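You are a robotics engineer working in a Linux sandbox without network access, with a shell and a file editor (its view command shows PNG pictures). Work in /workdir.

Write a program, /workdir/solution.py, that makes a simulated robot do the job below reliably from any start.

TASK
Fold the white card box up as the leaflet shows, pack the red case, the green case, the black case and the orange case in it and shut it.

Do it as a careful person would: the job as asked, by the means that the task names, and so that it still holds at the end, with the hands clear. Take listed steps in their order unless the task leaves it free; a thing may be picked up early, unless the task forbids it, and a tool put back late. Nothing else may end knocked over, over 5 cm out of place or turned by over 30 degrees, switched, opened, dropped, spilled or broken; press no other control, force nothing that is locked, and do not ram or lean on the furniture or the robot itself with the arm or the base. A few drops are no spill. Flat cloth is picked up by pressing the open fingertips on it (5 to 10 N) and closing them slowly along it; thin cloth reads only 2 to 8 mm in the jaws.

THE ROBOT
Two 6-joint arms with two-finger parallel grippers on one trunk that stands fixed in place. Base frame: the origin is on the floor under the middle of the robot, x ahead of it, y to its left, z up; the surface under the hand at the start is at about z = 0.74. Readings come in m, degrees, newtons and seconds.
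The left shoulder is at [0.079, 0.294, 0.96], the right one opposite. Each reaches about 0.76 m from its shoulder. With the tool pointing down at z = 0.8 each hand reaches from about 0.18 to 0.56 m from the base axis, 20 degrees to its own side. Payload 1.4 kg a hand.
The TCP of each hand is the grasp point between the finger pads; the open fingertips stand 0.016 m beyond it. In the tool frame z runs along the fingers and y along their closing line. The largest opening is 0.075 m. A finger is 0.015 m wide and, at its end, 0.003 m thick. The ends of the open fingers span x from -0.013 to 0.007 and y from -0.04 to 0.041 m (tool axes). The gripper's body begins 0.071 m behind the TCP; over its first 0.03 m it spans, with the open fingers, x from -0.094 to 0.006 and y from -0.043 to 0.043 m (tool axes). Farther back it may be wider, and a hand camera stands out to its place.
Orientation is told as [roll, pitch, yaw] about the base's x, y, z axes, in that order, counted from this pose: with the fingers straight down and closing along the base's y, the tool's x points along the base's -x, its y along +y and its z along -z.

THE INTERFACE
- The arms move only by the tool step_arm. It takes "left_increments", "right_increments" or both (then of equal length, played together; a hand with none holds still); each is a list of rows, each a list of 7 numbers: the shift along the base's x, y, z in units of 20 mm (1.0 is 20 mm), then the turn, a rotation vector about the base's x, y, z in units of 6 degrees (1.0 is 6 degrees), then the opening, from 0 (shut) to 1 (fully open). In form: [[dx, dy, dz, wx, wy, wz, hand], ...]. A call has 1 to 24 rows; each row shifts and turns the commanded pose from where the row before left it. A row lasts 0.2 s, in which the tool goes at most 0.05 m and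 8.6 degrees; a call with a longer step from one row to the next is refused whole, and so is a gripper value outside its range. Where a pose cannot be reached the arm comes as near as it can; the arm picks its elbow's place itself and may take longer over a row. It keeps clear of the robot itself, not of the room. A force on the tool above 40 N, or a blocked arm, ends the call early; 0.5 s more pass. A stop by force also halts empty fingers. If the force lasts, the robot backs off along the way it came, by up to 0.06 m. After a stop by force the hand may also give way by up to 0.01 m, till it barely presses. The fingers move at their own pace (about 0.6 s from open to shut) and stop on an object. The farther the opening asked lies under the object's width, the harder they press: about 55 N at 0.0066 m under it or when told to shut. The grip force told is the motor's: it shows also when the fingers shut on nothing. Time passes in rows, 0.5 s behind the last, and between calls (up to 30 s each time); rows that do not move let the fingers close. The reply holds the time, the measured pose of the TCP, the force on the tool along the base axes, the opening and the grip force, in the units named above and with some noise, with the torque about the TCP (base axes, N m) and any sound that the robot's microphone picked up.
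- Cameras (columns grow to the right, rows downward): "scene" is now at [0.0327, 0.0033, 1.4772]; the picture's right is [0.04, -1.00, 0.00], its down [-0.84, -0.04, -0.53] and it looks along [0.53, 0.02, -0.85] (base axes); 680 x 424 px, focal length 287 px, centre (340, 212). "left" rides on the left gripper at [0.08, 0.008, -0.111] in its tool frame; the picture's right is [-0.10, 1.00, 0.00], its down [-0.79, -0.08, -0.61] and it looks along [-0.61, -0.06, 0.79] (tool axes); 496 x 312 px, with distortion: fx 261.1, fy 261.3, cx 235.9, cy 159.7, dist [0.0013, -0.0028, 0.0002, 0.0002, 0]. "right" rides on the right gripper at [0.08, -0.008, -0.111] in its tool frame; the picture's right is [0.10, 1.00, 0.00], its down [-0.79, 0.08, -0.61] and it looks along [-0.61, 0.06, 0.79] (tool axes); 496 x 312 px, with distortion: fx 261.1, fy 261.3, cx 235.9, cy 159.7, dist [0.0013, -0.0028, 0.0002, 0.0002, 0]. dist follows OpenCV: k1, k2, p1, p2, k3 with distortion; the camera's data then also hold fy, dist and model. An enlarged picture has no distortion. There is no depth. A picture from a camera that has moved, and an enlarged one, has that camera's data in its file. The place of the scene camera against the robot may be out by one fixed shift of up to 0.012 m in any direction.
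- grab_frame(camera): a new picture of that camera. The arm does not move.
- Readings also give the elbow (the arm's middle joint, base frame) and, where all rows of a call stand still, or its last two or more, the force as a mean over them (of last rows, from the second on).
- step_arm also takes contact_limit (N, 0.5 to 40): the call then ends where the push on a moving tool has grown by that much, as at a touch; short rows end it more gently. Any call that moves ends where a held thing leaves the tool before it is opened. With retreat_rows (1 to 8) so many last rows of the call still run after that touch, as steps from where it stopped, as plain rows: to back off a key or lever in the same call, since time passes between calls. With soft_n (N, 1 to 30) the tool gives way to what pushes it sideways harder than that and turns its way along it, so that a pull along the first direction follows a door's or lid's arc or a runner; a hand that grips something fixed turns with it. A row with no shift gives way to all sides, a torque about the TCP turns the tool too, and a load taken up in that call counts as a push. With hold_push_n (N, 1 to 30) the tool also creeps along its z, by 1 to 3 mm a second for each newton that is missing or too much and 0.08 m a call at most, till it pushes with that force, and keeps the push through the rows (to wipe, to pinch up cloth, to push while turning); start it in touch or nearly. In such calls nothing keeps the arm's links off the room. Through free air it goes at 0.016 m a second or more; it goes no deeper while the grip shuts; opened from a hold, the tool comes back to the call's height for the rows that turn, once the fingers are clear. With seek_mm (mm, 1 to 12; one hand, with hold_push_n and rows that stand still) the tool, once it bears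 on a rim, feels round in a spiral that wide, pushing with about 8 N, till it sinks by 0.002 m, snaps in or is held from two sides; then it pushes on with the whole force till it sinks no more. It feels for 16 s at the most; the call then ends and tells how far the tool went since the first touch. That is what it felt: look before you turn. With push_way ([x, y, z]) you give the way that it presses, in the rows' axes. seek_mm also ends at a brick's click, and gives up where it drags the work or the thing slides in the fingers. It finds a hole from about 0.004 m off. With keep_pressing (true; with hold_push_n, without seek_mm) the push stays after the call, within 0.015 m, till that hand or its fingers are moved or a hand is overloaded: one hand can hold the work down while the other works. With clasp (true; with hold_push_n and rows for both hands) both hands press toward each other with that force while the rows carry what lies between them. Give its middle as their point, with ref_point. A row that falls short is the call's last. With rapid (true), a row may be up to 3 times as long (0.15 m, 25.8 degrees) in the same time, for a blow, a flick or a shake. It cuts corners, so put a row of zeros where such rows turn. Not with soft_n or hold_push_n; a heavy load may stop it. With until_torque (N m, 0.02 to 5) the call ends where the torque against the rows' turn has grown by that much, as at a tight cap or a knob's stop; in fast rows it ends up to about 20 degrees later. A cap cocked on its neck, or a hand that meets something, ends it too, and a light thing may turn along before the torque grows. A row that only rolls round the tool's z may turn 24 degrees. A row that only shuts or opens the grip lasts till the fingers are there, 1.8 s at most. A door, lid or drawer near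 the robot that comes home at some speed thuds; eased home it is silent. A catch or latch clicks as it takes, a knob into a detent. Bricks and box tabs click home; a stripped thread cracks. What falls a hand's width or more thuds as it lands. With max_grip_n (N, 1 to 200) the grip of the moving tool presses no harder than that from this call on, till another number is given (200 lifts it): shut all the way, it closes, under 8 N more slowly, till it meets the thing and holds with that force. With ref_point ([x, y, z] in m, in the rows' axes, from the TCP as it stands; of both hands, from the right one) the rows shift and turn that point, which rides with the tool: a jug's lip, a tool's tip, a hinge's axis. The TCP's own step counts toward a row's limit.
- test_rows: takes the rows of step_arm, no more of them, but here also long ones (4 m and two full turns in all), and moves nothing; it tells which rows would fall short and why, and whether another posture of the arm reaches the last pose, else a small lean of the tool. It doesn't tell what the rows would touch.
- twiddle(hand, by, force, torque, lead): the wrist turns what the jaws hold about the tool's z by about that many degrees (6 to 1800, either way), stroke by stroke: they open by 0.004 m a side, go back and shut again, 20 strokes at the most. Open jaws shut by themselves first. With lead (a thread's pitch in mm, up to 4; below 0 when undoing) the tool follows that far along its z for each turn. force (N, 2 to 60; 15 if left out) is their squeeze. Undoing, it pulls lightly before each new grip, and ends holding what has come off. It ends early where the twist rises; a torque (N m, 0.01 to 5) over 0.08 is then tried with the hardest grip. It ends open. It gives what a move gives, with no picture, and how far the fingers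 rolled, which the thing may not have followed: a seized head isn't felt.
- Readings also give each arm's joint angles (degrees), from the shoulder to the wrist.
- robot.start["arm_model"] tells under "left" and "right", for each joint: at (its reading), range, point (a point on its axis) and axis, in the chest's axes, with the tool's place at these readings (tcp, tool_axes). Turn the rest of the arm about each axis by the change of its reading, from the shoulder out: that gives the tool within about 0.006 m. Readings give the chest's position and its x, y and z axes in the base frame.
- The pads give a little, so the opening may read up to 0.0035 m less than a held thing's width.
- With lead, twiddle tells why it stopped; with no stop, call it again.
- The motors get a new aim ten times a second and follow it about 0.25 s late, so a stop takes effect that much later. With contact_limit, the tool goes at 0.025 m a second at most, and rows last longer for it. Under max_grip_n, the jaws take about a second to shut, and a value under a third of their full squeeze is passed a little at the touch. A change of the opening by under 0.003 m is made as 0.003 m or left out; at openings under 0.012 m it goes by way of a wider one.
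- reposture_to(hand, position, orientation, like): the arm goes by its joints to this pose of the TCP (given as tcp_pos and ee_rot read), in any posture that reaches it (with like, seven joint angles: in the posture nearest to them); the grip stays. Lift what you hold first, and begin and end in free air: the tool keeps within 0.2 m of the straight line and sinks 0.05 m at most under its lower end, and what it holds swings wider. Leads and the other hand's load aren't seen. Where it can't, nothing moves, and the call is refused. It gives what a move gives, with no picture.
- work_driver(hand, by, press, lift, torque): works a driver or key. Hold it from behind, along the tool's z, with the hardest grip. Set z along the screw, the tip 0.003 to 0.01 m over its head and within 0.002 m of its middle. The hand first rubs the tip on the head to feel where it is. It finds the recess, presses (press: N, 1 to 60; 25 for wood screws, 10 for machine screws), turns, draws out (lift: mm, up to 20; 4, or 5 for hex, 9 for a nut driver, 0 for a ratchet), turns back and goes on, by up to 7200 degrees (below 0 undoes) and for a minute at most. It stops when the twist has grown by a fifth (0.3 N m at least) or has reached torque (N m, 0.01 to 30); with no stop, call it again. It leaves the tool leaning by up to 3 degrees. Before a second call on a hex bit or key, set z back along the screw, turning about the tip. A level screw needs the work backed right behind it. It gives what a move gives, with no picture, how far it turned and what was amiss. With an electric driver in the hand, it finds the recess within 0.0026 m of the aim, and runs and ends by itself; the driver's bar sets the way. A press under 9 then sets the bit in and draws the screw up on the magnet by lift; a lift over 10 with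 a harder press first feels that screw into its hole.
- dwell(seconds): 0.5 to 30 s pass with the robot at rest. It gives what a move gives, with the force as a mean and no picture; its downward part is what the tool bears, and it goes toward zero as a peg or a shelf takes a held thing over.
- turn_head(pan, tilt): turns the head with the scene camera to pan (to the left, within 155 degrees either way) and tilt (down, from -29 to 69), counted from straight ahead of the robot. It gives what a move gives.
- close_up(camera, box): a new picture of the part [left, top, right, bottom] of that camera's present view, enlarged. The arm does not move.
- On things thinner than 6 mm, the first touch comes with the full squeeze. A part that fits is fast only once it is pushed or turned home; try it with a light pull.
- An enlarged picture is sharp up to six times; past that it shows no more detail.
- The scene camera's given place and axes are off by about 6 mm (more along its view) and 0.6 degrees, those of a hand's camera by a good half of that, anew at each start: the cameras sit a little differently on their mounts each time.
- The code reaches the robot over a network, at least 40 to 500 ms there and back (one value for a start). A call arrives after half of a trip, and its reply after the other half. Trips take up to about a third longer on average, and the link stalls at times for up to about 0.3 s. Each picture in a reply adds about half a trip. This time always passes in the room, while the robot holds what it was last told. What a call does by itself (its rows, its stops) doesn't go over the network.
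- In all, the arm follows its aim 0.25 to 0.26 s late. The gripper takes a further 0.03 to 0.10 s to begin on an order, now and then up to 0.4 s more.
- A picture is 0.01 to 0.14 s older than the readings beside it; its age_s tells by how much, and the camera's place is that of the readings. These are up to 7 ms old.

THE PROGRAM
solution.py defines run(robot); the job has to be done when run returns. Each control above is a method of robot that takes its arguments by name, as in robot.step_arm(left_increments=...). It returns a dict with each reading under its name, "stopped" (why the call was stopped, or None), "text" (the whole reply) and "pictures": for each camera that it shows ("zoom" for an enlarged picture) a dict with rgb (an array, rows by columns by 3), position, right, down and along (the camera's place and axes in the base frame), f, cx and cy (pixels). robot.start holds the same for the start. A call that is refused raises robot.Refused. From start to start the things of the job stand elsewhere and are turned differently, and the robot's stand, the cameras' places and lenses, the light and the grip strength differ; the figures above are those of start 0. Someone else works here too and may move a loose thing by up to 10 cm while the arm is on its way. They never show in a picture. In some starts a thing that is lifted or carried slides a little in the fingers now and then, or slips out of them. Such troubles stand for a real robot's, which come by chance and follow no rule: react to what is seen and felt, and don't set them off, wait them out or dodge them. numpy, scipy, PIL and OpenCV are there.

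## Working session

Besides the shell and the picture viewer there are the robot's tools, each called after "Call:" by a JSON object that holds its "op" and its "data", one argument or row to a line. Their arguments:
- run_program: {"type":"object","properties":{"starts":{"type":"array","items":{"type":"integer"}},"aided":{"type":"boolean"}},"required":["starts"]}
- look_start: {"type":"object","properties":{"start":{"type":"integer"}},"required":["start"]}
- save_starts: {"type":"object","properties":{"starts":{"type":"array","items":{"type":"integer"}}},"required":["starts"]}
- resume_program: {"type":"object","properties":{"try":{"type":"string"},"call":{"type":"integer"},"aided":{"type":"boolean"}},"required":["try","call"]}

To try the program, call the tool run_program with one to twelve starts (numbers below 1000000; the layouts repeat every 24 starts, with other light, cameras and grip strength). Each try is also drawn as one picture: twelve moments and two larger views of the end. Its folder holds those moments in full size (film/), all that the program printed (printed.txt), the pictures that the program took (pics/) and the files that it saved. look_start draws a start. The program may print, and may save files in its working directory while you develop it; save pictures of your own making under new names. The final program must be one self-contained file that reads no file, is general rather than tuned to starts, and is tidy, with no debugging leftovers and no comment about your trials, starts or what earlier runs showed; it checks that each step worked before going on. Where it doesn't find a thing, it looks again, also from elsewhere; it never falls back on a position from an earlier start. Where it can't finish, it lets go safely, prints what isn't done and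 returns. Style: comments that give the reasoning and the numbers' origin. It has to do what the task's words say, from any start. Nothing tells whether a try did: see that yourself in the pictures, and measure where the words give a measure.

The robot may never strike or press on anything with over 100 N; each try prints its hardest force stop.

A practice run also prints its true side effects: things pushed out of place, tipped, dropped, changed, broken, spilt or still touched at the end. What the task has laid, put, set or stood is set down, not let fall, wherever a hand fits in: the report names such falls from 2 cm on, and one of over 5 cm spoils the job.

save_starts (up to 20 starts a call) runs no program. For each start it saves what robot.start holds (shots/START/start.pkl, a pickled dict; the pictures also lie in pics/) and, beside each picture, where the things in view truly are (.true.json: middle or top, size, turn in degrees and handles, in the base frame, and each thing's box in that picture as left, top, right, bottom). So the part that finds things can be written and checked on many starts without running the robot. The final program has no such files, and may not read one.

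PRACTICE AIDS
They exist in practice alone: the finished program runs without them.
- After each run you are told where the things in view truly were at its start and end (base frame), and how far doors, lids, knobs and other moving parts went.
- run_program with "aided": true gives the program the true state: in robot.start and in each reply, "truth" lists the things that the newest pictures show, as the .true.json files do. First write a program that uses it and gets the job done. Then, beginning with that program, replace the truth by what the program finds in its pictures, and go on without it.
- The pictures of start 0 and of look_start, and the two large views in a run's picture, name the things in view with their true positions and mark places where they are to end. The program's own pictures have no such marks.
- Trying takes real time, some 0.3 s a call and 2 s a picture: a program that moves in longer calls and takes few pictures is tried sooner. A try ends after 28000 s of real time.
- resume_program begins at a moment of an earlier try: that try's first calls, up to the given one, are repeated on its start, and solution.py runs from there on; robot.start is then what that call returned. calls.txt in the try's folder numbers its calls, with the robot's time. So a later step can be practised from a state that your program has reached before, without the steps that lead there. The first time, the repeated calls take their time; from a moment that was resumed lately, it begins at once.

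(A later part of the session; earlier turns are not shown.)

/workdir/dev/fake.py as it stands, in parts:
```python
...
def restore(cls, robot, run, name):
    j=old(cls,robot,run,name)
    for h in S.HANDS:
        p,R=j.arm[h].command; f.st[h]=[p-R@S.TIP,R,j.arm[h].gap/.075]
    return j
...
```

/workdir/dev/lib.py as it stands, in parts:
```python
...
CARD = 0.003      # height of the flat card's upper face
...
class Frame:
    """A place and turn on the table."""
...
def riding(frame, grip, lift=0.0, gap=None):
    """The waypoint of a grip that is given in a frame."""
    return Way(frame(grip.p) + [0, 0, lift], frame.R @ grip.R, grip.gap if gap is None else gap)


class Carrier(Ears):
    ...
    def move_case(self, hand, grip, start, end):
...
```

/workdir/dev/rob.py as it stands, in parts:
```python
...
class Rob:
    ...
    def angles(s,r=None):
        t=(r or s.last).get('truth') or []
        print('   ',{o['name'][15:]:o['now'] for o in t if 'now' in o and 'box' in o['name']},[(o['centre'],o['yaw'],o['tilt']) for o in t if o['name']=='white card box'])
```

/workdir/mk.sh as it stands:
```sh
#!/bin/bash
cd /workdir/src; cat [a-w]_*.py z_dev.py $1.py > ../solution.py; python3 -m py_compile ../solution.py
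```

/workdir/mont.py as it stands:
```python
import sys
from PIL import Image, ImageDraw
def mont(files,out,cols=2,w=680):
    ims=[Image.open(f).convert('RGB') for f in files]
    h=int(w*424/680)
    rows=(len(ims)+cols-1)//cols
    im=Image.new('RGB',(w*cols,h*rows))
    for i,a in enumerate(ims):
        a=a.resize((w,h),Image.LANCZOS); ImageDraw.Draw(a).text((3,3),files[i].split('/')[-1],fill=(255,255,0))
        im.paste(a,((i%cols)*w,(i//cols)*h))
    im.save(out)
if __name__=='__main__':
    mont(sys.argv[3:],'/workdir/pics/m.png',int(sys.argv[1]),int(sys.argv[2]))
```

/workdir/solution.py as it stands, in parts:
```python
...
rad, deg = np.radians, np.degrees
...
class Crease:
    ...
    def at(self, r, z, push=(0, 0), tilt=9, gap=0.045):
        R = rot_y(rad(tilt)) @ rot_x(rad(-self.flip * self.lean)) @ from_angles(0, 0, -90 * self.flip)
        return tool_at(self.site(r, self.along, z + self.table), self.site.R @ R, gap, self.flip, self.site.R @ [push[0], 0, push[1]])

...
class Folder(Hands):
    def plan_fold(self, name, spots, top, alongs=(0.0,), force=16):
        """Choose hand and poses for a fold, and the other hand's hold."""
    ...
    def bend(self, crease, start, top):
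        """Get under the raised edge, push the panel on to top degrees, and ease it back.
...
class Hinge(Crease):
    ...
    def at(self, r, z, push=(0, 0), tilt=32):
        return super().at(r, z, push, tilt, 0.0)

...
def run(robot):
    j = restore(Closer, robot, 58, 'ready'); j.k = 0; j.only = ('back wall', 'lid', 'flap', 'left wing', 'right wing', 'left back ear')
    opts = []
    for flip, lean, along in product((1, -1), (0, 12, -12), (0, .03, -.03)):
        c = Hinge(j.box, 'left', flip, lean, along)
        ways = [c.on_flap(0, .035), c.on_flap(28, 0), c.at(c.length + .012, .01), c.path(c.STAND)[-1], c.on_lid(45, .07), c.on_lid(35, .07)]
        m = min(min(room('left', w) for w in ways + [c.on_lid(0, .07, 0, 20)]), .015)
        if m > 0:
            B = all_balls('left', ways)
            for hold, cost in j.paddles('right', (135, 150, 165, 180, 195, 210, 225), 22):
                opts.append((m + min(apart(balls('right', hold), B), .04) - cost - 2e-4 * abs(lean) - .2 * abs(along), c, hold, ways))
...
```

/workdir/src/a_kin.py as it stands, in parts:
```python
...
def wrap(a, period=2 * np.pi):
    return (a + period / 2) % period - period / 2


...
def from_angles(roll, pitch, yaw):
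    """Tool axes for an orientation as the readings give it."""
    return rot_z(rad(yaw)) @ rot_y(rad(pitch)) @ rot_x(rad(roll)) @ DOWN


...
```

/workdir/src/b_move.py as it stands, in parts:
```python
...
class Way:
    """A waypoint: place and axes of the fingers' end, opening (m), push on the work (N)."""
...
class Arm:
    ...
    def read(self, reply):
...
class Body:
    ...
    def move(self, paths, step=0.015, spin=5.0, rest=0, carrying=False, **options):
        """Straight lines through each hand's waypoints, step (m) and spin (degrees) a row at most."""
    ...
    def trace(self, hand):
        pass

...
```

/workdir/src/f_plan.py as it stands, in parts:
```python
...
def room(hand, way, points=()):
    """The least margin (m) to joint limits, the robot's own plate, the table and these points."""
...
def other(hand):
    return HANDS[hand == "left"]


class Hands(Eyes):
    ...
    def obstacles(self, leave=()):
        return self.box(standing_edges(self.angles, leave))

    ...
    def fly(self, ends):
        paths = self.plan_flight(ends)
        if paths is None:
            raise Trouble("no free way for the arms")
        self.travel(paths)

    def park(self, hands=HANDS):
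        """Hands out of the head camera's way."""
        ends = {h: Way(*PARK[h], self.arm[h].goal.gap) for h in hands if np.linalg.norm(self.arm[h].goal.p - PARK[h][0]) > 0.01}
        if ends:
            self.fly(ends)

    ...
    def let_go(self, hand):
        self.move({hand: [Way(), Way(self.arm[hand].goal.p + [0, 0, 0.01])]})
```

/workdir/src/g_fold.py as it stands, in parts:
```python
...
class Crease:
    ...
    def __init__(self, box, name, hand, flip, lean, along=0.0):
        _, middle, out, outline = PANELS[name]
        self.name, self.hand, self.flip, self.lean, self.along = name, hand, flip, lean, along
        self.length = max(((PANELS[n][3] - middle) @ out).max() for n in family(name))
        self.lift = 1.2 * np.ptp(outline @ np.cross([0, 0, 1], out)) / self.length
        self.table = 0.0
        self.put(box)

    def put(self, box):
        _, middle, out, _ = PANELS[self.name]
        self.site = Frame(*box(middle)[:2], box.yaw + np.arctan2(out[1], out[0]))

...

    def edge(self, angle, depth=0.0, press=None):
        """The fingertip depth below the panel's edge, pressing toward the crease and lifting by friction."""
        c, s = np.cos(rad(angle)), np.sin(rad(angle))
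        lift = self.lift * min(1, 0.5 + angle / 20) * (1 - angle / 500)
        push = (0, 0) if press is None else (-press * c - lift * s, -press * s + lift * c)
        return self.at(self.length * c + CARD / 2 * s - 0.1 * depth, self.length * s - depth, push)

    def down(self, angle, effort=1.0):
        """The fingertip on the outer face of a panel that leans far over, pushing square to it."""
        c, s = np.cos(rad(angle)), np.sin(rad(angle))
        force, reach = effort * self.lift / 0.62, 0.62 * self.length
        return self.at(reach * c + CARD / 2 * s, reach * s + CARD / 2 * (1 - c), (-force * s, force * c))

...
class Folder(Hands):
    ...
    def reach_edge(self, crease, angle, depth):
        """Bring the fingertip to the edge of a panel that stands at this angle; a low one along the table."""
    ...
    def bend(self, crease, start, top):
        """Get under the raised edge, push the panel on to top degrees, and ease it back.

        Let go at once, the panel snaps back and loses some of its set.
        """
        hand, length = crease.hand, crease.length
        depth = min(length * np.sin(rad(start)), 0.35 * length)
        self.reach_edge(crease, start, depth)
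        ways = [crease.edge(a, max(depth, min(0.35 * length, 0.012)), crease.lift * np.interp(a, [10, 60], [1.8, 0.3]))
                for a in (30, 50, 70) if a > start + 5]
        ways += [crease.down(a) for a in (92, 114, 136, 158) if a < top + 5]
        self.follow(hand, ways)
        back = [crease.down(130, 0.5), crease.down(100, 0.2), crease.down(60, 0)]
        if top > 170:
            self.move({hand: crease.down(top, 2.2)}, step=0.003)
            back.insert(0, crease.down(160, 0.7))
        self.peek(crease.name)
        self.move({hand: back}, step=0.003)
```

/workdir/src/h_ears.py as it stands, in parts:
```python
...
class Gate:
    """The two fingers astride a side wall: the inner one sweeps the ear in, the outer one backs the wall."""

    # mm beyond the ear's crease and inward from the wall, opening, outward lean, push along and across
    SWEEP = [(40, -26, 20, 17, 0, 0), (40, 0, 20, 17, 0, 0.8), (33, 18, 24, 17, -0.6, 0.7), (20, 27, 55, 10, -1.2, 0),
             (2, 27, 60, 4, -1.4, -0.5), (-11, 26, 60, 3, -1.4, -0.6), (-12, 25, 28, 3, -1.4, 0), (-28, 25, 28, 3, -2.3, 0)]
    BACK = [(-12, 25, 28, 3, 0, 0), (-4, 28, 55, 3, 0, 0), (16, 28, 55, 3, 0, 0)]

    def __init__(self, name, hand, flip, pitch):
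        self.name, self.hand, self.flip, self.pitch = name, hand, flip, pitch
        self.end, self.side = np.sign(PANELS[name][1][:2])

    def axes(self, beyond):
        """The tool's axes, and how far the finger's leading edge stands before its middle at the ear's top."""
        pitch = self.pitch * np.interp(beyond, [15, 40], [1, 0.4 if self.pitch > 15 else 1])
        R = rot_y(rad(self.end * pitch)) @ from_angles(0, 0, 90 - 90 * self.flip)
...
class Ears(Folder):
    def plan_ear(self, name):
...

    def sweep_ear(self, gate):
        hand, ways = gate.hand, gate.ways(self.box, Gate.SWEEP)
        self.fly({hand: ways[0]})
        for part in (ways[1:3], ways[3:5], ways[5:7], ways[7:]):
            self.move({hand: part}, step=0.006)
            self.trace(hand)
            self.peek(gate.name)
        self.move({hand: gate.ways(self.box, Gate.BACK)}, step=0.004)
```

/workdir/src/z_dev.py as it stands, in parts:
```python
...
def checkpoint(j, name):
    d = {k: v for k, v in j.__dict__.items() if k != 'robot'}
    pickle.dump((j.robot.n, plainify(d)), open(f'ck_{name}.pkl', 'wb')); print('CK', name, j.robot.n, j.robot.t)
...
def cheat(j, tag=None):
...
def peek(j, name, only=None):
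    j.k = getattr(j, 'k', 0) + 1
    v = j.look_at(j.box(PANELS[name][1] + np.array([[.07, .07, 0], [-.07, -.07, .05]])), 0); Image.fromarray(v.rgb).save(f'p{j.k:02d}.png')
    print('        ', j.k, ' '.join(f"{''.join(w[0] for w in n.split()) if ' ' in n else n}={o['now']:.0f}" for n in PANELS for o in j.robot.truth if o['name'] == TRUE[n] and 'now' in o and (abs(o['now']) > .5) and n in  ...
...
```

View /workdir/pics/m.png

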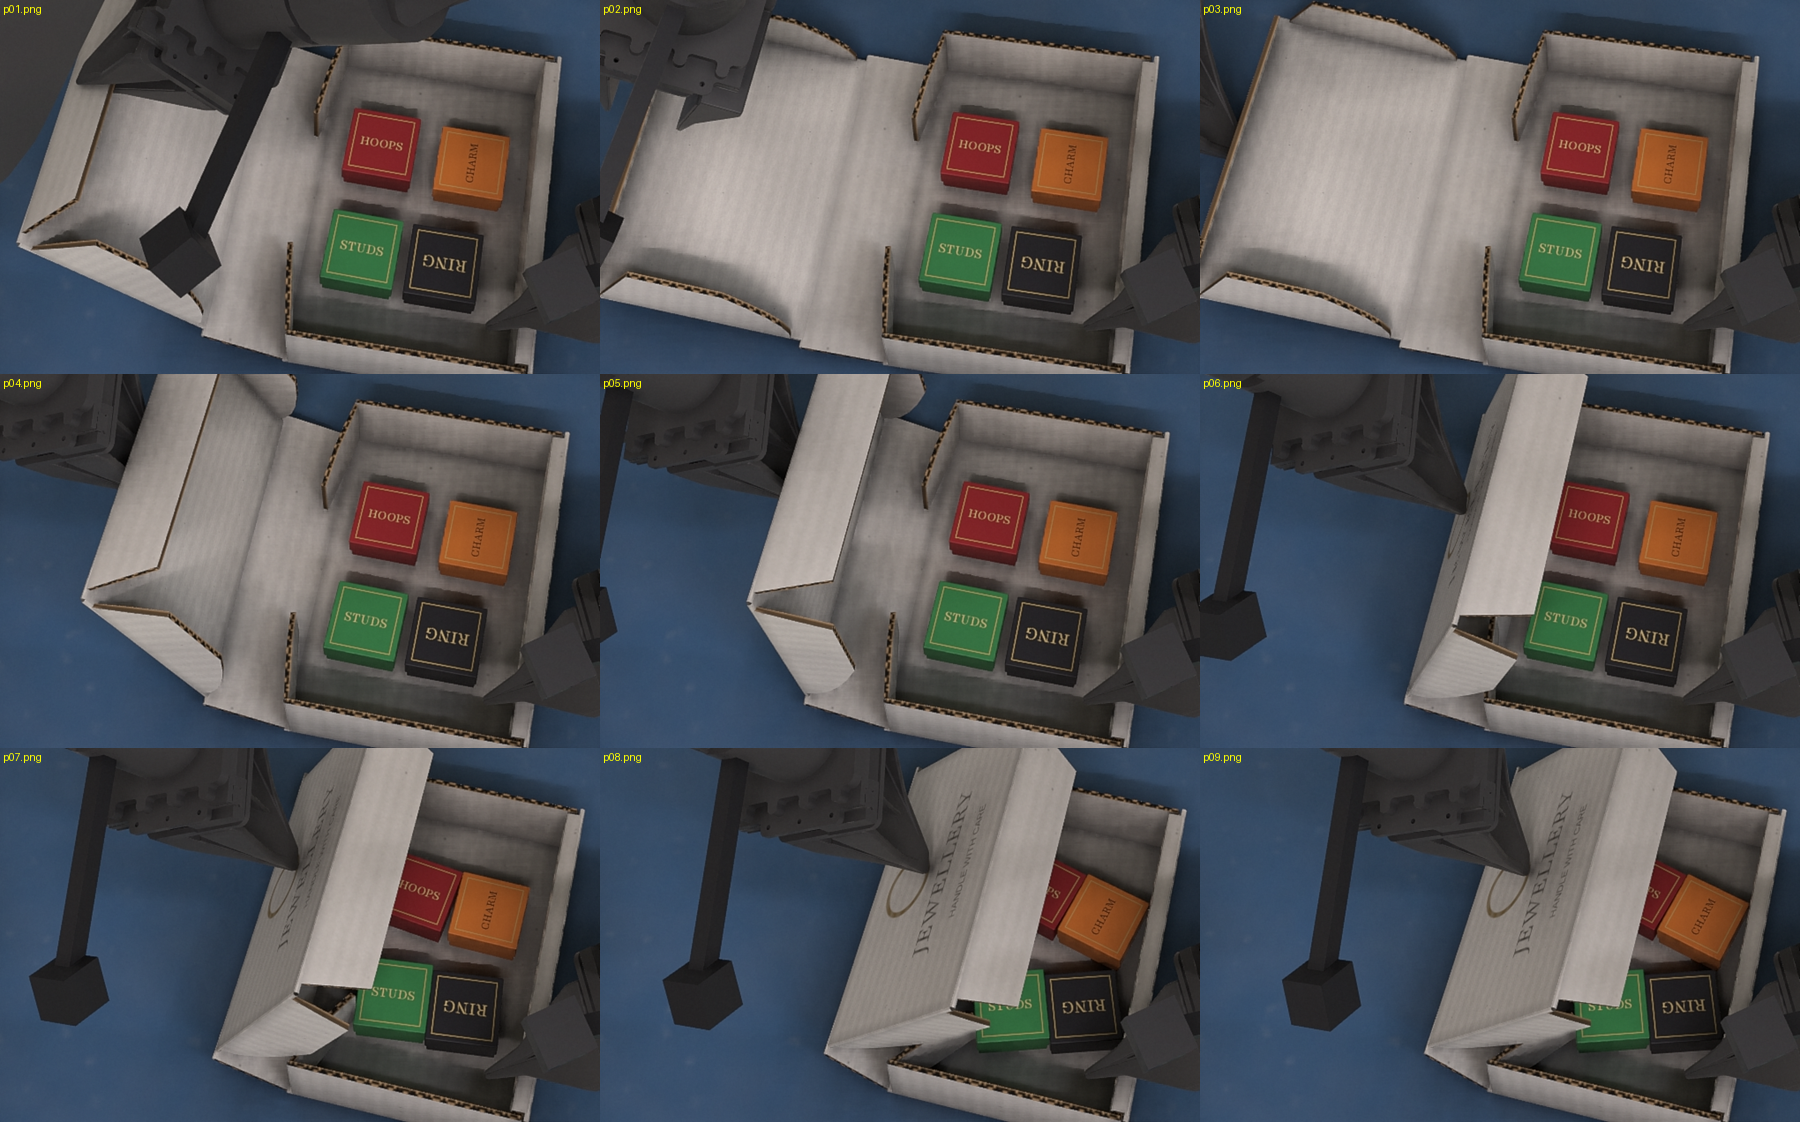

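```bash
cd /workdir; cat runs/048_start11/solution.py | sed -n '/^def run/,$p'; echo ------; cat runs/056_start11/solution.py | sed -n '/^def run/,$p'; echo -----; cat runs/057_start11/solution.py | sed -n '/^def run/,$p'; echo ----; cat runs/030_start11/solution.py | sed -n '/^def run/,$p'; echo; cat runs/027_start11/solution.py | sed -n '/^def run/,$p'; cat dev/fake.py
```

```text
def run(robot):
    j = restore(Roller, robot, 47, 'shut'); j.k = 0
    j.angles.update({'front wall': 90, 'wall top': 90, 'inner wall': 90, 'left side': 90, 'right side': 90, 'left front ear': 90, 'right front ear': 90})
    hand = 'right'
    j.move({hand: Way(gap=0.0075, push=(0, 0, -2))}, rest=2)
    w = j.plan_press_top('left')
    j.hold('left', w, 5)
    for f in (10, 15, 20, 25):
        j.move({'left': Way(push=(0, 0, -f))}, rest=2)
        j.trace('left'); j.peek('front wall')
        if 'lick' in j.reply['text']: break
    j.move({hand: Way(gap=0.03)}, rest=3); j.trace('right'); j.peek('front wall')
    j.let_go('left')
    j.move({hand: Way(gap=0.075)}, rest=3); j.peek('front wall')
    j.park()
    cheat(j, 'end')
    checkpoint(j, 'wall')
------
def run(robot):
    j = restore(Roller, robot, 48, 'wall'); j.k = 0
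    j.angles.update({'flap': 6, 'left wing': 5, 'right wing': 2})
    for name, spots in (('right wing', [(.135, 0.03), (.135, 0), (.17, .03)]), ('left wing', [(.135, -0.03), (.135, 0), (.17, -.03)]), ('flap', [(.13, 0), (.13, .04), (.13, -.04)])):
        score, c, hold = j.plan_fold(name, spots, 135, force=22)
        print(name, score, c.hand, c.flip, c.lean, j.box.local(hold.p), hold.R[:, 2])
        j.hold(other(c.hand), hold, c.at(c.length + .012, .010))
        j.pry(c); j.peek(name)
        j.lift(c, 12); j.peek(name)
        j.follow({c.hand: [c.over(a) for a in (105,)] + [c.down(a) for a in (135, 160)]}, 2.5 * c.lift, step=0.005, tries=1); j.peek(name)
        j.move({c.hand: [c.down(178, 1.6)]}, step=0.003); j.peek(name)
        j.move({c.hand: [c.down(160, .7), c.down(130, .4), c.over(100, 0.1), c.over(60, 0)]}, step=0.003); j.peek(name)
        j.let_go(other(c.hand)); j.angles[name] = 95; j.park(); cheat(j, name)
    checkpoint(j, 'wings')
-----
def run(robot):
    j = restore(Roller, robot, 56, 'wings'); j.k = 0
    for name, spots in (('left wing', [(.135, -0.03), (.135, 0), (.17, -.03)]),):
        score, c, hold = j.plan_fold(name, spots, 135, force=22)
        a = j.angles[name]
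        j.hold(other(c.hand), hold, c.at(c.length * np.cos(rad(a)) + .012, .025))
        j.bend(c, a, 180)
        j.let_go(other(c.hand)); j.angles[name] = 95; j.park(); cheat(j, name)
    checkpoint(j, 'wings')
    for name, hand, u, v in (('green', 'left', .023, .03), ('red', 'left', .023, -.03), ('black', 'right', -.019, .03), ('orange', 'right', -.019, -.03)):
        ends = [Frame(*j.box(u, v, 0)[:2], j.box.yaw + k * np.pi / 2) for k in range(4)]
        for e in ends: e.origin = e.origin + [0, 0, CARD]
        best = (-1,)
        for q in range(4):
            for pitch in (0, -15, -30, 15):
                grip = Way((0, 0, 0.006), from_angles(0, pitch, 90 * q), 0.062)
                first = room(hand, riding(j.cases[name], grip))
                for e in ends:
                    w = riding(e, grip, 0, .05)
                    if abs(w.R[:, 1] @ j.box.R[:, 1]) < .9: continue
                    sc = min(first, room(hand, w, j.obstacles()), .01) - 1e-4 * abs(pitch)
                    best = max(best, (sc, grip, e, q, pitch), key=lambda o: o[0])
        print(name, best[0], best[3:])
        j.move_case(hand, best[1], j.cases[name], best[2])
        j.park([hand]); cheat(j, name); print(j.box.local(j.cases[name].origin) * 1000, deg(wrap(j.cases[name].yaw - j.box.yaw, np.pi / 2)))
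    checkpoint(j, 'packed')
----
def run(robot):
    j = restore(Ears, robot, 27, 'sides'); j.k = 0
    for name in ('left front ear', 'left back ear', 'right front ear', 'right back ear'):
        cheat(j)
        score, g, hold = j.plan_ear(name)
        print(name, round(score, 3), g.hand, g.flip, g.pitch)
        j.hold(other(g.hand), hold, 10)
        j.sweep_ear(g)
        j.angles[name] = 72
        j.let_go(other(g.hand)); j.park()
    cheat(j, 'end')
    checkpoint(j, 'ears')

def run(robot):
    j = restore(Folder, robot, 9, 'cal')
    j.angles = {}; print(j.box)
    for name, spots in (('left side', [(0, -.035), (0, -.01)]), ('right side', [(0, .03), (0, .01)])):
        cheat(j)
        score, c, hold = j.plan_fold(name, spots, 138)
        print(name, score, c.hand, c.flip, c.lean)
        j.hold(other(c.hand), hold, 16)
        j.pry(c); cheat(j, name[0] + 'a'); c.put(j.box)
        j.bend(c, j.angles[name], 138); cheat(j, name[0] + 'b')
        j.let_go(other(c.hand)); j.park()
    cheat(j, 'end')
    checkpoint(j, 'sides')
"""Runs solution.py against a contact-free kinematic stand-in, to catch coding errors."""
import sys, os, pickle, runpy, numpy as np
os.chdir('/tmp'); sys.path.insert(0,'/workdir')
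import solution as S
from scipy.spatial.transform import Rotation
class Fake:
    Refused = RuntimeError
    def __init__(s, start=11):
        s.start = pickle.load(open(f'/workdir/shots/{start}/start.pkl','rb')); s.t=0
        s.st = {h: [np.array(s.start[h+'_tcp_pos']), S.from_angles(*s.start[h+'_ee_rot']), 1.0] for h in S.HANDS}
    def reply(s):
        r = dict(stopped=None, text='', time=s.t, pictures={}, truth=[])
        for h,(p,R,g) in s.st.items():
            r[h+'_tcp_pos']=list(p); r[h+'_ee_rot']=list(Rotation.from_matrix(R@S.DOWN).as_euler('xyz',degrees=True)); r[h+'_opening']=g*.075
            r[h+'_wrist_force']=[0,0,0]; r[h+'_joint angles']=[0]*7; r[h+'_grip_force']=0
        return r
    def step_arm(s, **k):
        for h in S.HANDS:
            rows = k.get(h+'_increments', [])
            assert len(rows)<=24
            for row in rows:
                assert np.linalg.norm(row[:3])*.02<=.05 and np.linalg.norm(row[3:6])*6<=8.6, ('row too long',h,row)
                s.st[h]=[s.st[h][0]+np.array(row[:3])*.02, S.turn(np.radians(row[3:6])*6)@s.st[h][1], row[6]]
            n=len(rows)
        s.t+=.2*max(len(k.get(h+'_increments',[])) for h in S.HANDS)+.7
        return s.reply()
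    def test_rows(s, **k): return dict(text='every row is in reach')
    def dwell(s, **k): return s.reply()
    def turn_head(s, **k): return s.reply()
    def grab_frame(s, camera): return dict(pictures={camera:s.start['pictures'][camera]}, truth=[])
    def close_up(s, camera, box): return dict(pictures={'zoom':s.start['pictures'][camera]}, truth=[])
f=Fake()
old=S.restore
def restore(cls, robot, run, name):
    j=old(cls,robot,run,name)
    for h in S.HANDS:
        p,R=j.arm[h].command; f.st[h]=[p-R@S.TIP,R,j.arm[h].gap/.075]
    return j
S.restore=restore
S.cheat=lambda j,tag=None: ([j.angles.setdefault(n,0) for n in S.PANELS], j.__dict__.setdefault('cases',dict(green=S.Frame(.328,.166,-.16),red=S.Frame(.374,.252,.7),black=S.Frame(.371,-.205,2.3),orange=S.Frame(.516,-.233,-2))))
S.Body.peek=lambda j,n:None
S.tracer=S.Body.trace=lambda j,h:None
S.run(f)
```

```bash
cd /workdir; grep CK runs/05[678]_*/printed.txt; python3 - <<'E'
import re
s=open('src/h_ears.py').read()
s=s.replace('''    BACK = [(-12, 25, 28, 3, 0, 0), (-4, 28, 55, 3, 0, 0), (16, 28, 55, 3, 0, 0)]
''','''    PINCH = [(-28, 1.5, 0, 3, -1, 0)]
    BACK = [(-28, 25, 28, 3, 0, 0), (-12, 25, 28, 3, 0, 0), (-4, 28, 55, 3, 0, 0), (12, 28, 55, 3, 0, 0)]
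''')
s=s.replace('''    def sweep_ear(self, gate):
        hand, ways = gate.hand, gate.ways(self.box, Gate.SWEEP)
        self.fly({hand: ways[0]})
        for part in (ways[1:3], ways[3:5], ways[5:7], ways[7:]):
            self.move({hand: part}, step=0.006)
            self.trace(hand)
            self.peek(gate.name)
''','''    def sweep_ear(self, gate, first=0):
        hand, ways = gate.hand, gate.ways(self.box, Gate.SWEEP[first:])
        self.fly({hand: ways[0]})
        self.move({hand: ways[1:]}, step=0.006)
        self.trace(hand); self.peek(gate.name)
        self.move({hand: gate.ways(self.box, Gate.PINCH)}, step=0.003, rest=2, max_grip_n=15)
        self.trace(hand); self.peek(gate.name)
''')
open('src/h_ears.py','w').write(s)
E
cat > src/x1.py <<'E'
def run(robot):
    j = restore(Closer, robot, 57, 'wings'); j.k = 0
    for name in ('left back ear', 'right back ear'):
        score, g, hold = j.plan_ear(name)
        print(name, round(score, 3), g.hand, g.flip, g.pitch)
        j.hold(other(g.hand), hold)
        j.sweep_ear(g, 3)
        j.let_go(other(g.hand)); j.park(); cheat(j, name)
    checkpoint(j, 'ears')
E
./mk.sh x1; python3 dev/fake.py
```

```text
runs/056_start11/printed.txt:CK wings 402 787.5
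runs/057_start11/printed.txt:CK wings 431 841.2
runs/057_start11/printed.txt:CK packed 483 948.3
runs/058_start11/printed.txt:CK ready 505 1001.1
runs/058_start11/printed.txt:CK half 540 1052.2
left back ear 0.011 left -1 30
right back ear 0.02 left 1 10
CK ears 459 75.59999999999998
```

Call:
{"op": "resume_program", "data": {
  "try": "057_start11",
  "call": 431,
  "aided": true
}}

```text
start 11: the program ran to its end; ended at 921 s after 34 calls; force stops 0; side effects: none; picture: runs/061_start11/film.png
truly, at the start (base frame, m): white card box middle [0.408, -0.022, 0.741], turned -95.0 degrees; red case middle [0.374, 0.252, 0.749], turned 41.0 degrees; white card box inside top [0.41, -0.022, 0.743], turned -95.0 degrees; green case middle [0.328, 0.166, 0.749], turned -9.0 degrees; black case middle [0.371, -0.205, 0.749], turned 134.0 degrees; orange case middle [0.516, -0.233, 0.749], turned -113.0 degrees; white card box left front ear middle [0.332, 0.093, 0.741], turned to -0.0 degrees (shut 90.0, open 0.0); white card box left side middle [0.417, 0.086, 0.741], turned to 0.0 degrees (shut 90.0, open 0.0); white card box wall top middle [0.3, -0.013, 0.741], turned to -0.0 degrees (shut 90.0, open 0.0); white card box right front ear middle [0.315, -0.123, 0.741], turned to -0.0 degrees (shut 90.0, open 0.0); white card box front wall middle [0.325, -0.015, 0.741], turned to -0.0 degrees (shut 90.0, open 0.0); white card box inner wall middle [0.276, -0.011, 0.741], turned to 0.0 degrees (shut 90.0, open 0.0); white card box right side middle [0.4, -0.13, 0.741], turned to 0.0 degrees (shut 90.0, open 0.0); white card box left back ear middle [0.499, 0.079, 0.741], turned to 0.0 degrees (shut 90.0, open 0.0); slim brass core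 middle [0.34, -0.33, 0.751], turned -90.0 degrees; white card box back wall middle [0.491, -0.028, 0.741], turned to -0.0 degrees (shut 90.0, open 0.0)
truly, at the end (base frame, m): white card box middle [0.361, 0.029, 0.741], turned -3.0 degrees; red case middle [0.408, 0.354, 0.749], turned -1.0 degrees; white card box inside top [0.361, 0.031, 0.743], turned -3.0 degrees; green case middle [0.329, 0.357, 0.749], turned -1.0 degrees; black case middle [0.269, -0.268, 0.749], turned -1.0 degrees; orange case middle [0.516, -0.233, 0.749], turned -113.0 degrees; stout brass core middle [0.34, -0.39, 0.751], turned -90.0 degrees; slim brass core middle [0.34, -0.33, 0.751], turned -90.0 degrees; pressure plate middle [0.325, -0.5, 0.744], turned -90.0 degrees; white card box lid flap middle [0.37, 0.245, 0.759], turned to 96.4 degrees (shut 90.0, open 0.0); yellow mould half middle [0.43, -0.36, 0.748], turned -90.0 degrees; white card box left lid wing middle [0.279, 0.197, 0.756], turned to 64.8 degrees (shut 90.0, open 0.0); mould clamp middle [0.46, -0.5, 0.776], turned -90.0 degrees; thumb nut middle [0.34, -0.615, 0.747], turned -90.0 degrees; white card box lid middle [0.368, 0.19, 0.742], turned to 0.0 degrees (shut 90.0, open 0.0); brass sprue bush middle [0.52, -0.36, 0.762], turned -90.0 degrees
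truly, parts that move: white card box left front ear turns from 90 (shut) to 0 (open) degrees: -0 at the start, -0 to 89.7 on the way, 89.7 at the end; white card box left side turns from 90 (shut) to 0 (open) degrees: 0 at the start, 0 to 88.8 on the way, 88.5 at the end; white card box wall top turns from 90 (shut) to 0 (open) degrees: -0 at the start, -0 to 81.5 on the way, 81.5 at the end; white card box right front ear turns from 90 (shut) to 0 (open) degrees: -0 at the start, -0 to -0 on the way, -0 at the end; white card box front wall turns from 90 (shut) to 0 (open) degrees: -0 at the start, -0 to 89.4 on the way, 89.4 at the end; white card box inner wall turns from 90 (shut) to 0 (open) degrees: 0 at the start, 0 to 97.4 on the way, 97.4 at the end; white card box right side turns from 90 (shut) to 0 (open) degrees: 0 at the start, 0 to 88.6 on the way, 88.5 at the end; white card box left back ear turns from 90 (shut) to 0 (open) degrees: 0 at the start, 0 to 172 on the way, 91.1 at the end
left back ear 0.011 left -1 30
    l [32. 74. 26.] miss [-10.  -2.   4.] push [-2.3 -0.   0. ] load [1.1 0.5 1.1] 34.2
         1 fw=89 wt=82 iw=97 ls=89 lfe=90 lbe=138 lw=65 rs=89 rbe=79
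    l [36. 87. 26.] miss [-6.  2.  4.] push [-1.  0.  0.] load [1.  1.  3.1] 5.8
         2 fw=89 wt=82 iw=97 ls=88 lfe=90 lbe=172 lw=65 rs=89 rbe=79
> left back ear 880 (0.3651, 0.0328, 87.3 deg) 0 ls=90 lfe=90 rs=90 rfe=90 rbe=79 fw=90 wt=90 iw=90 lbe=80 flap=96 lw=65 rw=95
right back ear 0.02 left 1 10
    l [ 26. -77.  27.] miss [-10.  -2.   5.] push [-2.3 -0.   0. ] load [ 1.   0.3 -0.2] 29.2
         3 fw=89 wt=82 iw=97 ls=88 lbe=91 rs=89 rbe=150 rw=96
    l [ 31. -85.  26.] miss [-5.  0.  4.] push [-1.  0.  0.] load [0.4 0.3 0.6] 6.5
         4 fw=89 wt=82 iw=97 ls=88 lbe=91 rs=88 rbe=172 rw=96
> right back ear 921 (0.3651, 0.0328, 87.3 deg) 0 ls=90 lfe=90 rs=90 rfe=90 rbe=79 fw=90 wt=90 iw=90 lbe=80 flap=96 lw=65 rw=95
CK ears 465 920.8
```

```bash
cd /workdir; sed -n '/^def run/,$p' runs/058_start11/solution.py | head -12; sed -n '/^def run/,$p' runs/060_start11/solution.py > /tmp/lid.py; python3 - <<'E'
s=open('/tmp/lid.py').read()
s=s.replace("""    j = restore(Closer, robot, 58, 'ready'); j.k = 0; j.only = ('back wall', 'lid', 'flap', 'left wing', 'right wing', 'left back ear')
""","""    j = restore(Closer, robot, 61, 'ears'); j.k = 0; j.only = ('back wall', 'lid', 'flap', 'left wing', 'right wing', 'left back ear', 'right back ear')
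    name = 'left wing'; a = 65
    score, c, hold = j.plan_fold(name, [(.135, -0.03), (.135, 0), (.17, -.03)], 135, force=22)
    j.hold(other(c.hand), hold, c.at(c.length * np.cos(rad(a)) + .012, .025))
    j.bend(c, a, 180)
    j.let_go(other(c.hand)); j.angles[name] = 95; j.park(); cheat(j, name)
    checkpoint(j, 'ready')
""")
open('/workdir/src/x1.py','w').write(s)
E
./mk.sh x1; python3 dev/fake.py
```

```text
def run(robot):
    j = restore(Closer, robot, 57, 'packed'); j.k = 0
    for name, spots in (('left wing', [(.135, -0.03), (.135, 0), (.17, -.03)]),):
        score, c, hold = j.plan_fold(name, spots, 135, force=22)
        a = j.angles[name]
        j.hold(other(c.hand), hold, c.at(c.length * np.cos(rad(a)) + .012, .025))
        j.bend(c, a, 180)
        j.let_go(other(c.hand)); j.angles[name] = 95; j.park(); cheat(j, name)
    checkpoint(j, 'ready')
    opts = []
    for flip, lean, along in product((1, -1), (0, 12, -12), (0, .03, -.03)):
        c = Hinge(j.box, 'left', flip, lean, along)
CK ready 484 48.300000000000004
0.0502 1 12 0 [-0.04  0.07  0.05] [ 0.6   0.05 -0.8 ]
CK half 508 99.39999999999998
```

Call:
{"op": "resume_program", "data": {
  "try": "061_start11",
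  "call": 465,
  "aided": true
}}

```text
start 11: the program ran to its end; ended at 1049 s after 75 calls; force stops 0; side effects: none; picture: runs/062_start11/film.png
truly, at the start (base frame, m): white card box middle [0.408, -0.022, 0.741], turned -95.0 degrees; red case middle [0.374, 0.252, 0.749], turned 41.0 degrees; white card box inside top [0.41, -0.022, 0.743], turned -95.0 degrees; green case middle [0.328, 0.166, 0.749], turned -9.0 degrees; black case middle [0.371, -0.205, 0.749], turned 134.0 degrees; orange case middle [0.516, -0.233, 0.749], turned -113.0 degrees; white card box left front ear middle [0.332, 0.093, 0.741], turned to -0.0 degrees (shut 90.0, open 0.0); white card box left side middle [0.417, 0.086, 0.741], turned to 0.0 degrees (shut 90.0, open 0.0); white card box wall top middle [0.3, -0.013, 0.741], turned to -0.0 degrees (shut 90.0, open 0.0); white card box right front ear middle [0.315, -0.123, 0.741], turned to -0.0 degrees (shut 90.0, open 0.0); white card box front wall middle [0.325, -0.015, 0.741], turned to -0.0 degrees (shut 90.0, open 0.0); white card box inner wall middle [0.276, -0.011, 0.741], turned to 0.0 degrees (shut 90.0, open 0.0); white card box right side middle [0.4, -0.13, 0.741], turned to 0.0 degrees (shut 90.0, open 0.0); white card box left back ear middle [0.499, 0.079, 0.741], turned to 0.0 degrees (shut 90.0, open 0.0); slim brass core middle [0.34, -0.33, 0.751], turned -90.0 degrees; white card box back wall middle [0.491, -0.028, 0.741], turned to -0.0 degrees (shut 90.0, open 0.0)
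truly, at the end (base frame, m): white card box middle [0.364, -0.032, 0.741], turned -6.0 degrees; red case middle [0.408, 0.354, 0.749], turned -1.0 degrees; white card box inside top [0.364, -0.031, 0.743], turned -6.0 degrees; green case middle [0.329, 0.357, 0.749], turned -1.0 degrees; black case middle [0.269, -0.268, 0.749], turned -1.0 degrees; orange case middle [0.516, -0.233, 0.749], turned -113.0 degrees; stout brass core middle [0.34, -0.39, 0.751], turned -90.0 degrees; slim brass core middle [0.34, -0.33, 0.751], turned -90.0 degrees; pressure plate middle [0.325, -0.5, 0.744], turned -90.0 degrees; yellow mould half middle [0.43, -0.36, 0.748], turned -90.0 degrees; mould clamp middle [0.46, -0.5, 0.776], turned -90.0 degrees; thumb nut middle [0.34, -0.615, 0.747], turned -90.0 degrees; brass sprue bush middle [0.52, -0.36, 0.762], turned -90.0 degrees; bush block middle [0.52, -0.36, 0.75], turned -90.0 degrees; thumb nut middle [0.34, -0.68, 0.747], turned -90.0 degrees; pink mould half middle [0.43, -0.645, 0.748], turned -90.0 degrees
truly, parts that move: white card box left front ear turns from 90 (shut) to 0 (open) degrees: -0 at the start, -0 to 90.8 on the way, 89.5 at the end; white card box left side turns from 90 (shut) to 0 (open) degrees: 0 at the start, 0 to 89.8 on the way, 89.5 at the end; white card box wall top turns from 90 (shut) to 0 (open) degrees: -0 at the start, -0 to 93.9 on the way, 93.9 at the end; white card box right front ear turns from 90 (shut) to 0 (open) degrees: -0 at the start, -0 to -0 on the way, -0 at the end; white card box front wall turns from 90 (shut) to 0 (open) degrees: -0 at the start, -0 to 90.6 on the way, 89.3 at the end; white card box inner wall turns from 90 (shut) to 0 (open) degrees: 0 at the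 start, 0 to 97.4 on the way, 85.1 at the end; white card box right side turns from 90 (shut) to 0 (open) degrees: 0 at the start, 0 to 88.6 on the way, 88.6 at the end; white card box left back ear turns from 90 (shut) to 0 (open) degrees: 0 at the start, 0 to 172 on the way, 90.7 at the end
8.] miss [ 1. -2.  2.] push [-0.6  0.   1.2] load [ 1.2 -0.4 -1.7] 2.5
         2 lid=12 flap=99 lbe=91 lw=62 rw=96
         3 flap=96 lbe=91 lw=62 rw=96
         4 flap=96 lbe=91 lw=62 rw=96
    l [159. -37.  67.] miss [ 25. -31.   6.] push [-1.6  0.   0. ] load [ 8.7 -1.3  3.8] 0.0
         5 bw=22 lid=38 flap=96 lw=62 rw=96
    l [106. -12.  70.] miss [-4. -6.  9.] push [-3.  0.  0.] load [3.3 0.1 2.2] 0.0
         6 bw=28 lid=48 flap=96 lw=62 rw=96
    l [ 85. -10.  67.] miss [-5. -4.  6.] push [-3.8  0.   0. ] load [4.3 0.5 2.6] 0.0
         7 bw=34 lid=60 flap=96 lbe=91 lw=62
    l [64. -8. 68.] miss [-8. -3.  7.] push [-4.  0.  0.] load [3.4 0.3 2. ] 0.0
         8 bw=41 lid=76 flap=96 lbe=91 lw=62
    l [51. -6. 70.] miss [-5. -0.  9.] push [-4.5  0.   0. ] load [6.5 1.2 5.3] 0.0
         9 bw=53 lid=72 flap=96 lbe=91 lw=62
    l [50. -7. 72.] miss [ 6. -1. -8.] push [-2.9  0.  -4.3] load [ 3.4 -0.4  3. ] 0.0
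         10 bw=55 lid=71 flap=96 lbe=91 lw=62
    l [25. -6. 95.] miss [ 7. -0. -4.] push [-2.3  0.  -1.2] load [ 3.8 -0.   1.9] 0.0
         11 bw=65 lid=64 flap=96 lw=61 rw=97
    l [22. -5. 94.] miss [15.  1.  3.] push [-1.9  0.  -1.2] load [7.4 1.3 8.1] 0.0
         12 bw=67 lid=64 flap=96 lw=59 rw=97
         13 bw=68 lid=63 flap=96 lbe=91 lw=57 rbe=130 rw=97
CK half 519 1024.4
    l [ 1. -7. 92.] miss [ 1. -1. 12.] push [-1.9  0.  -1.4] load [5.1 1.5 8.9] 0.0
         14 bw=68 lid=63 flap=96 lbe=91 lw=57 rbe=132 rw=97
    l [-0. -6. 91.] miss [ 2.  0. 21.] push [-1.9  0.  -1.6] load [ 6.8  2.7 14.3] 0.0
         15 bw=70 lid=63 flap=96 lbe=91 lw=56 rw=98
    l [-4. -5. 89.] miss [ 3.  1. 29.] push [-1.9  0.  -1.8] load [ 7.7  3.4 18. ] 0.0
         16 bw=71 lid=64 flap=96 lbe=91 lw=53 rw=107
    l [-23.  -5.  62.] miss [-11.   1.  10.] push [-1.9  0.  -2. ] load [1.9 1.5 7.1] 0.0
         17 bw=73 lid=91 flap=96 lbe=91 lw=12 rw=163
    l [-24.  -6.  52.] miss [-10.  -1.   5.] push [-1.9  0.  -7.1] load [1.2 0.8 9.3] 0.0
         18 bw=73 lid=99 flap=96 lbe=91 rbe=113 rw=172
    l [-25.  -6.  52.] miss [-12.   0.   5.] push [ -1.9   0.  -12.1] load [ 1.   0.8 13.7] 0.0
         19 bw=74 lid=99 flap=96 lbe=91 lw=-14 rw=172
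    l [-26.  -6.  51.] miss [-12.   0.   4.] push [ -1.9   0.  -18.1] load [ 1.2  0.8 19.9] 0.0
         20 bw=74 lid=99 flap=96 lbe=91 rbe=114 rw=172
         21 bw=52 lid=69 flap=96 lbe=91 lw=8 rw=102
> end 1049 (0.3681, -0.0282, 84.3 deg) 0 ls=90 lfe=90 rs=90 rfe=90 rbe=79 fw=90 wt=90 iw=90 lbe=80 flap=96 lw=62 rw=95
```

```bash
cd /workdir; head -22 runs/062_start11/printed.txt | cut -c1-170; python3 mont.py 4 480 runs/062_start11/p0[1-9].png runs/062_start11/p1[0-2].png
```

```text
    l [171.  19.  39.] miss [ -2. -42.  13.] push [-0.  -5.6 -0.2] load [0.1 2.1 1.1] 46.1
    l [174.  55.  28.] miss [ 1. -6.  1.] push [0. 0. 0.] load [0.9 0.4 3.2] 46.1
    l [174.  56.  27.] miss [ 1. -5.  1.] push [0. 0. 0.] load [0.7 0.3 2.5] 46.1
    l [174.  52.  25.] miss [ 1. -1. -0.] push [0. 0. 0.] load [0.3 0.1 0.5] 46.1
    l [173.  45.  21.] miss [ 0. -1. -0.] push [0. 0. 0.] load [0.2 0.2 0.8] 46.1
    l [173.  40.  15.] miss [-0. -1.  1.] push [0. 0. 0.] load [0.6 0.7 2.4] 46.1
         1 flap=96 lbe=91 lw=67 rbe=93 rw=96
> left wing 971 (0.3651, 0.0328, 88.3 deg) 0 ls=90 lfe=90 rs=90 rfe=90 rbe=79 fw=90 wt=90 iw=90 lbe=80 flap=96 lw=62 rw=95
CK ready 487 971.1
0.0502 1 12 0 [-0.04  0.07  0.05] [ 0.6   0.05 -0.8 ]
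    r [-40.  72.  47.] miss [ 0.  6. -1.] push [  0.   0. -22.] load [ 1.1  0.4 22.2] 0.0
    l [217.  -7.  10.] miss [ 2. -1. -1.] push [0. 0. 0.] load [ 0.3 -0.1 -0.3] 2.5
    l [172.  -8. 108.] miss [ 1. -2.  2.] push [-0.6  0.   1.2] load [ 1.2 -0.4 -1.7] 2.5
         2 lid=12 flap=99 lbe=91 lw=62 rw=96
         3 flap=96 lbe=91 lw=62 rw=96
         4 flap=96 lbe=91 lw=62 rw=96
    l [159. -37.  67.] miss [ 25. -31.   6.] push [-1.6  0.   0. ] load [ 8.7 -1.3  3.8] 0.0
         5 bw=22 lid=38 flap=96 lw=62 rw=96
    l [106. -12.  70.] miss [-4. -6.  9.] push [-3.  0.  0.] load [3.3 0.1 2.2] 0.0
         6 bw=28 lid=48 flap=96 lw=62 rw=96
    l [ 85. -10.  67.] miss [-5. -4.  6.] push [-3.8  0.   0. ] load [4.3 0.5 2.6] 0.0
         7 bw=34 lid=60 flap=96 lbe=91 lw=62
```

View /workdir/pics/m.png

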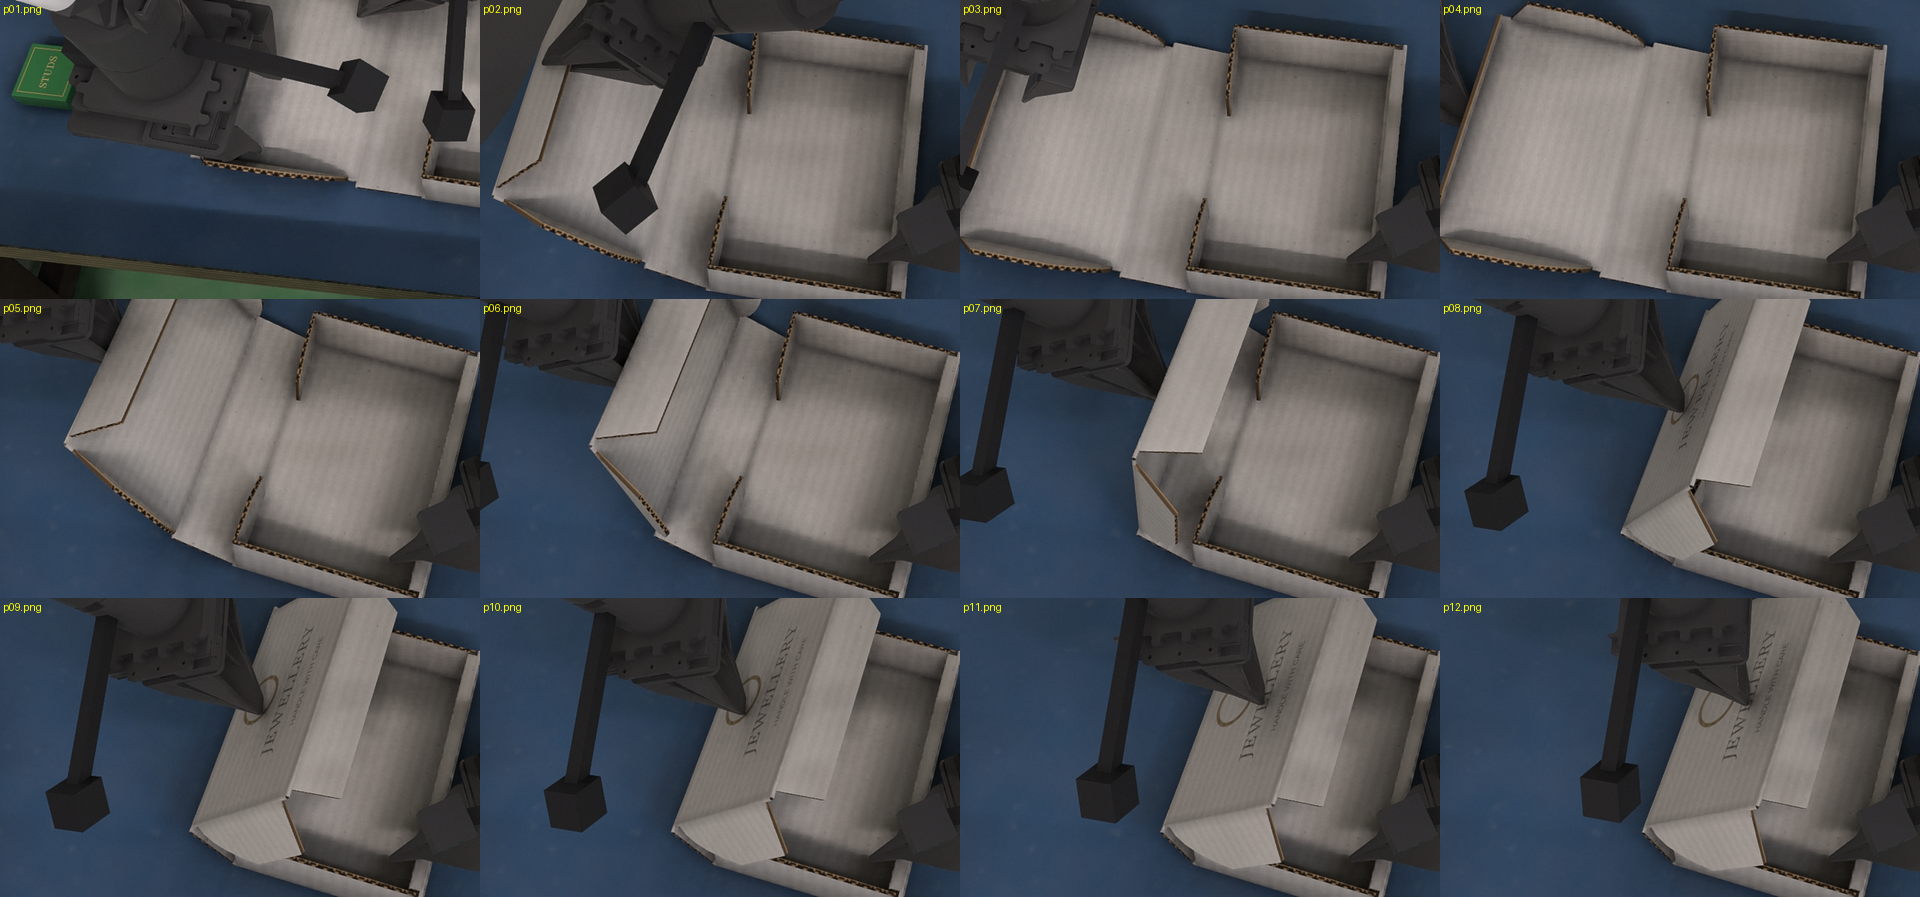

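```bash
cd /workdir; python3 - <<'E'
s=open('src/g_fold.py').read()
s=s.replace('''        self.table = 0.0
        self.put(box)
''','''        self.table, self.rest = 0.0, 0.0
        self.put(box)
''')
s=s.replace('''    def edge(self, angle, depth=0.0, press=None):''','''    def strain(self, angle):
        """The share of its full resistance that the crease gives at an angle: it rests at 0.59 of its last bend beyond 14 degrees."""
        return np.clip((angle - self.rest) / (0.7 * self.rest + 14), 0, 1)

    def edge(self, angle, depth=0.0, press=None):''')
s=s.replace('''        push = (0, 0) if press is None else (-press * c - lift * s, -press * s + lift * c)
''','''        push = (0, 0) if press is None else np.array([-press * c - lift * s, -press * s + lift * c]) * (self.strain(angle) if self.rest else 1)
''')
s=s.replace('''        self.reach_edge(crease, start, depth)
        ways = [crease.edge(a,''','''        crease.rest = start
        self.reach_edge(crease, start, depth)
        ways = [crease.edge(a,''')
s=s.replace('''[crease.down(a) for a in (92, 114, 136, 158) if a < top + 5]''','''[crease.down(a, crease.strain(a)) for a in (92, 114, 136, 158) if start + 5 < a < top + 5]''')
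open('src/g_fold.py','w').write(s)
E
cat > src/k_lid.py <<'E'


# ---------------------------------------------------------------- the lid

class Hinge(Crease):
    """The back wall and the lid as one chain, pushed by the shut fingers."""

    def __init__(self, box, hand, flip, lean, along):
        super().__init__(box, "back wall", hand, flip, lean, along)

    def at(self, r, z, push=(0, 0), tilt=32):
        return super().at(r, z, push, tilt, 0.0)

    def corner(self, angle, press):
        """The fingertip just under the lid's far corner, which is raised by angle about the back wall's crease."""
        c, s = np.cos(rad(angle)), np.sin(rad(angle))
        radius, lift = 0.158 - 4e-6 * angle ** 2, 1.35 * min(angle / 14, 1)
        return self.at(radius * c, radius * s, (-press * c - lift * s, -press * s + lift * c))

    def on_lid(self, wall, lid, reach, inward, down):
        """The fingertip on the lid's outer face, reach from its crease, with both creases at these angles."""
        a, b = rad(wall), rad(wall + lid)
        return self.at(0.043 * np.cos(a) + reach * np.cos(b) + 0.004 * np.sin(b),
                       0.0015 + 0.043 * np.sin(a) + reach * np.sin(b) - 0.002 * np.cos(b), (-inward, -down))


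class Closer(Roller):
    def paddles(self, hand, yaws, force):
        """Poses of the shut fingers with the end of their sloping edge on the top of the front wall."""
        for v, yaw, pitch, roll in product((-0.06, -0.03, 0, 0.03, 0.06), yaws, (24, 32), (-15, 0, 15)):
            R = self.box.R @ from_angles(roll, pitch, yaw)
            way = Way(self.box(-0.051, v, 0.046) - R @ [-0.006, 0, 0], R, 0.0, (0, 0, -force))
            if room(hand, way) > 0.004:
                yield way, 1e-4 * (abs(roll) + 0.3 * abs(wrap(yaw, 180))) + 0.2 * abs(v)
E
cat > src/x1.py <<'E'
def run(robot):
    j = restore(Closer, robot, 62, 'ready'); j.k = 0; j.only = ('back wall', 'lid', 'flap', 'left wing', 'right wing', 'left back ear', 'right back ear')
    name = 'left wing'; a = 62
    score, c, hold = j.plan_fold(name, [(.135, -0.03), (.135, 0), (.17, -.03)], 135, force=22)
    j.hold(other(c.hand), hold, c.at(c.length * np.cos(rad(a)) + .012, .025))
    j.bend(c, a, 180)
    j.let_go(other(c.hand)); j.angles[name] = 95; j.park(); cheat(j, name)
    for name, hand, u, v in (('green', 'left', .020, .03), ('red', 'left', .020, -.03), ('black', 'right', -.022, .03), ('orange', 'right', -.022, -.03)):
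        ends = [Frame(*j.box(u, v, 0)[:2], j.box.yaw + k * np.pi / 2) for k in range(4)]
        for e in ends: e.origin = e.origin + [0, 0, CARD]
        best = (-1,)
        for q in range(4):
            for pitch in (0, -15, -30, 15):
                grip = Way((0, 0, 0.006), from_angles(0, pitch, 90 * q), 0.062)
                first = room(hand, riding(j.cases[name], grip))
                for e in ends:
                    w = riding(e, grip, 0, .05)
                    if abs(w.R[:, 1] @ j.box.R[:, 1]) < .9: continue
                    sc = min(first, room(hand, w, j.obstacles()), .01) - 1e-4 * abs(pitch)
                    best = max(best, (sc, grip, e, q, pitch), key=lambda o: o[0])
        j.move_case(hand, best[1], j.cases[name], best[2])
        j.park([hand])
    cheat(j, 'packed'); j.peek('back wall')
    checkpoint(j, 'ready')
E
./mk.sh x1; python3 dev/fake.py
```

```text
CK ready 555 143.19999999999996
```

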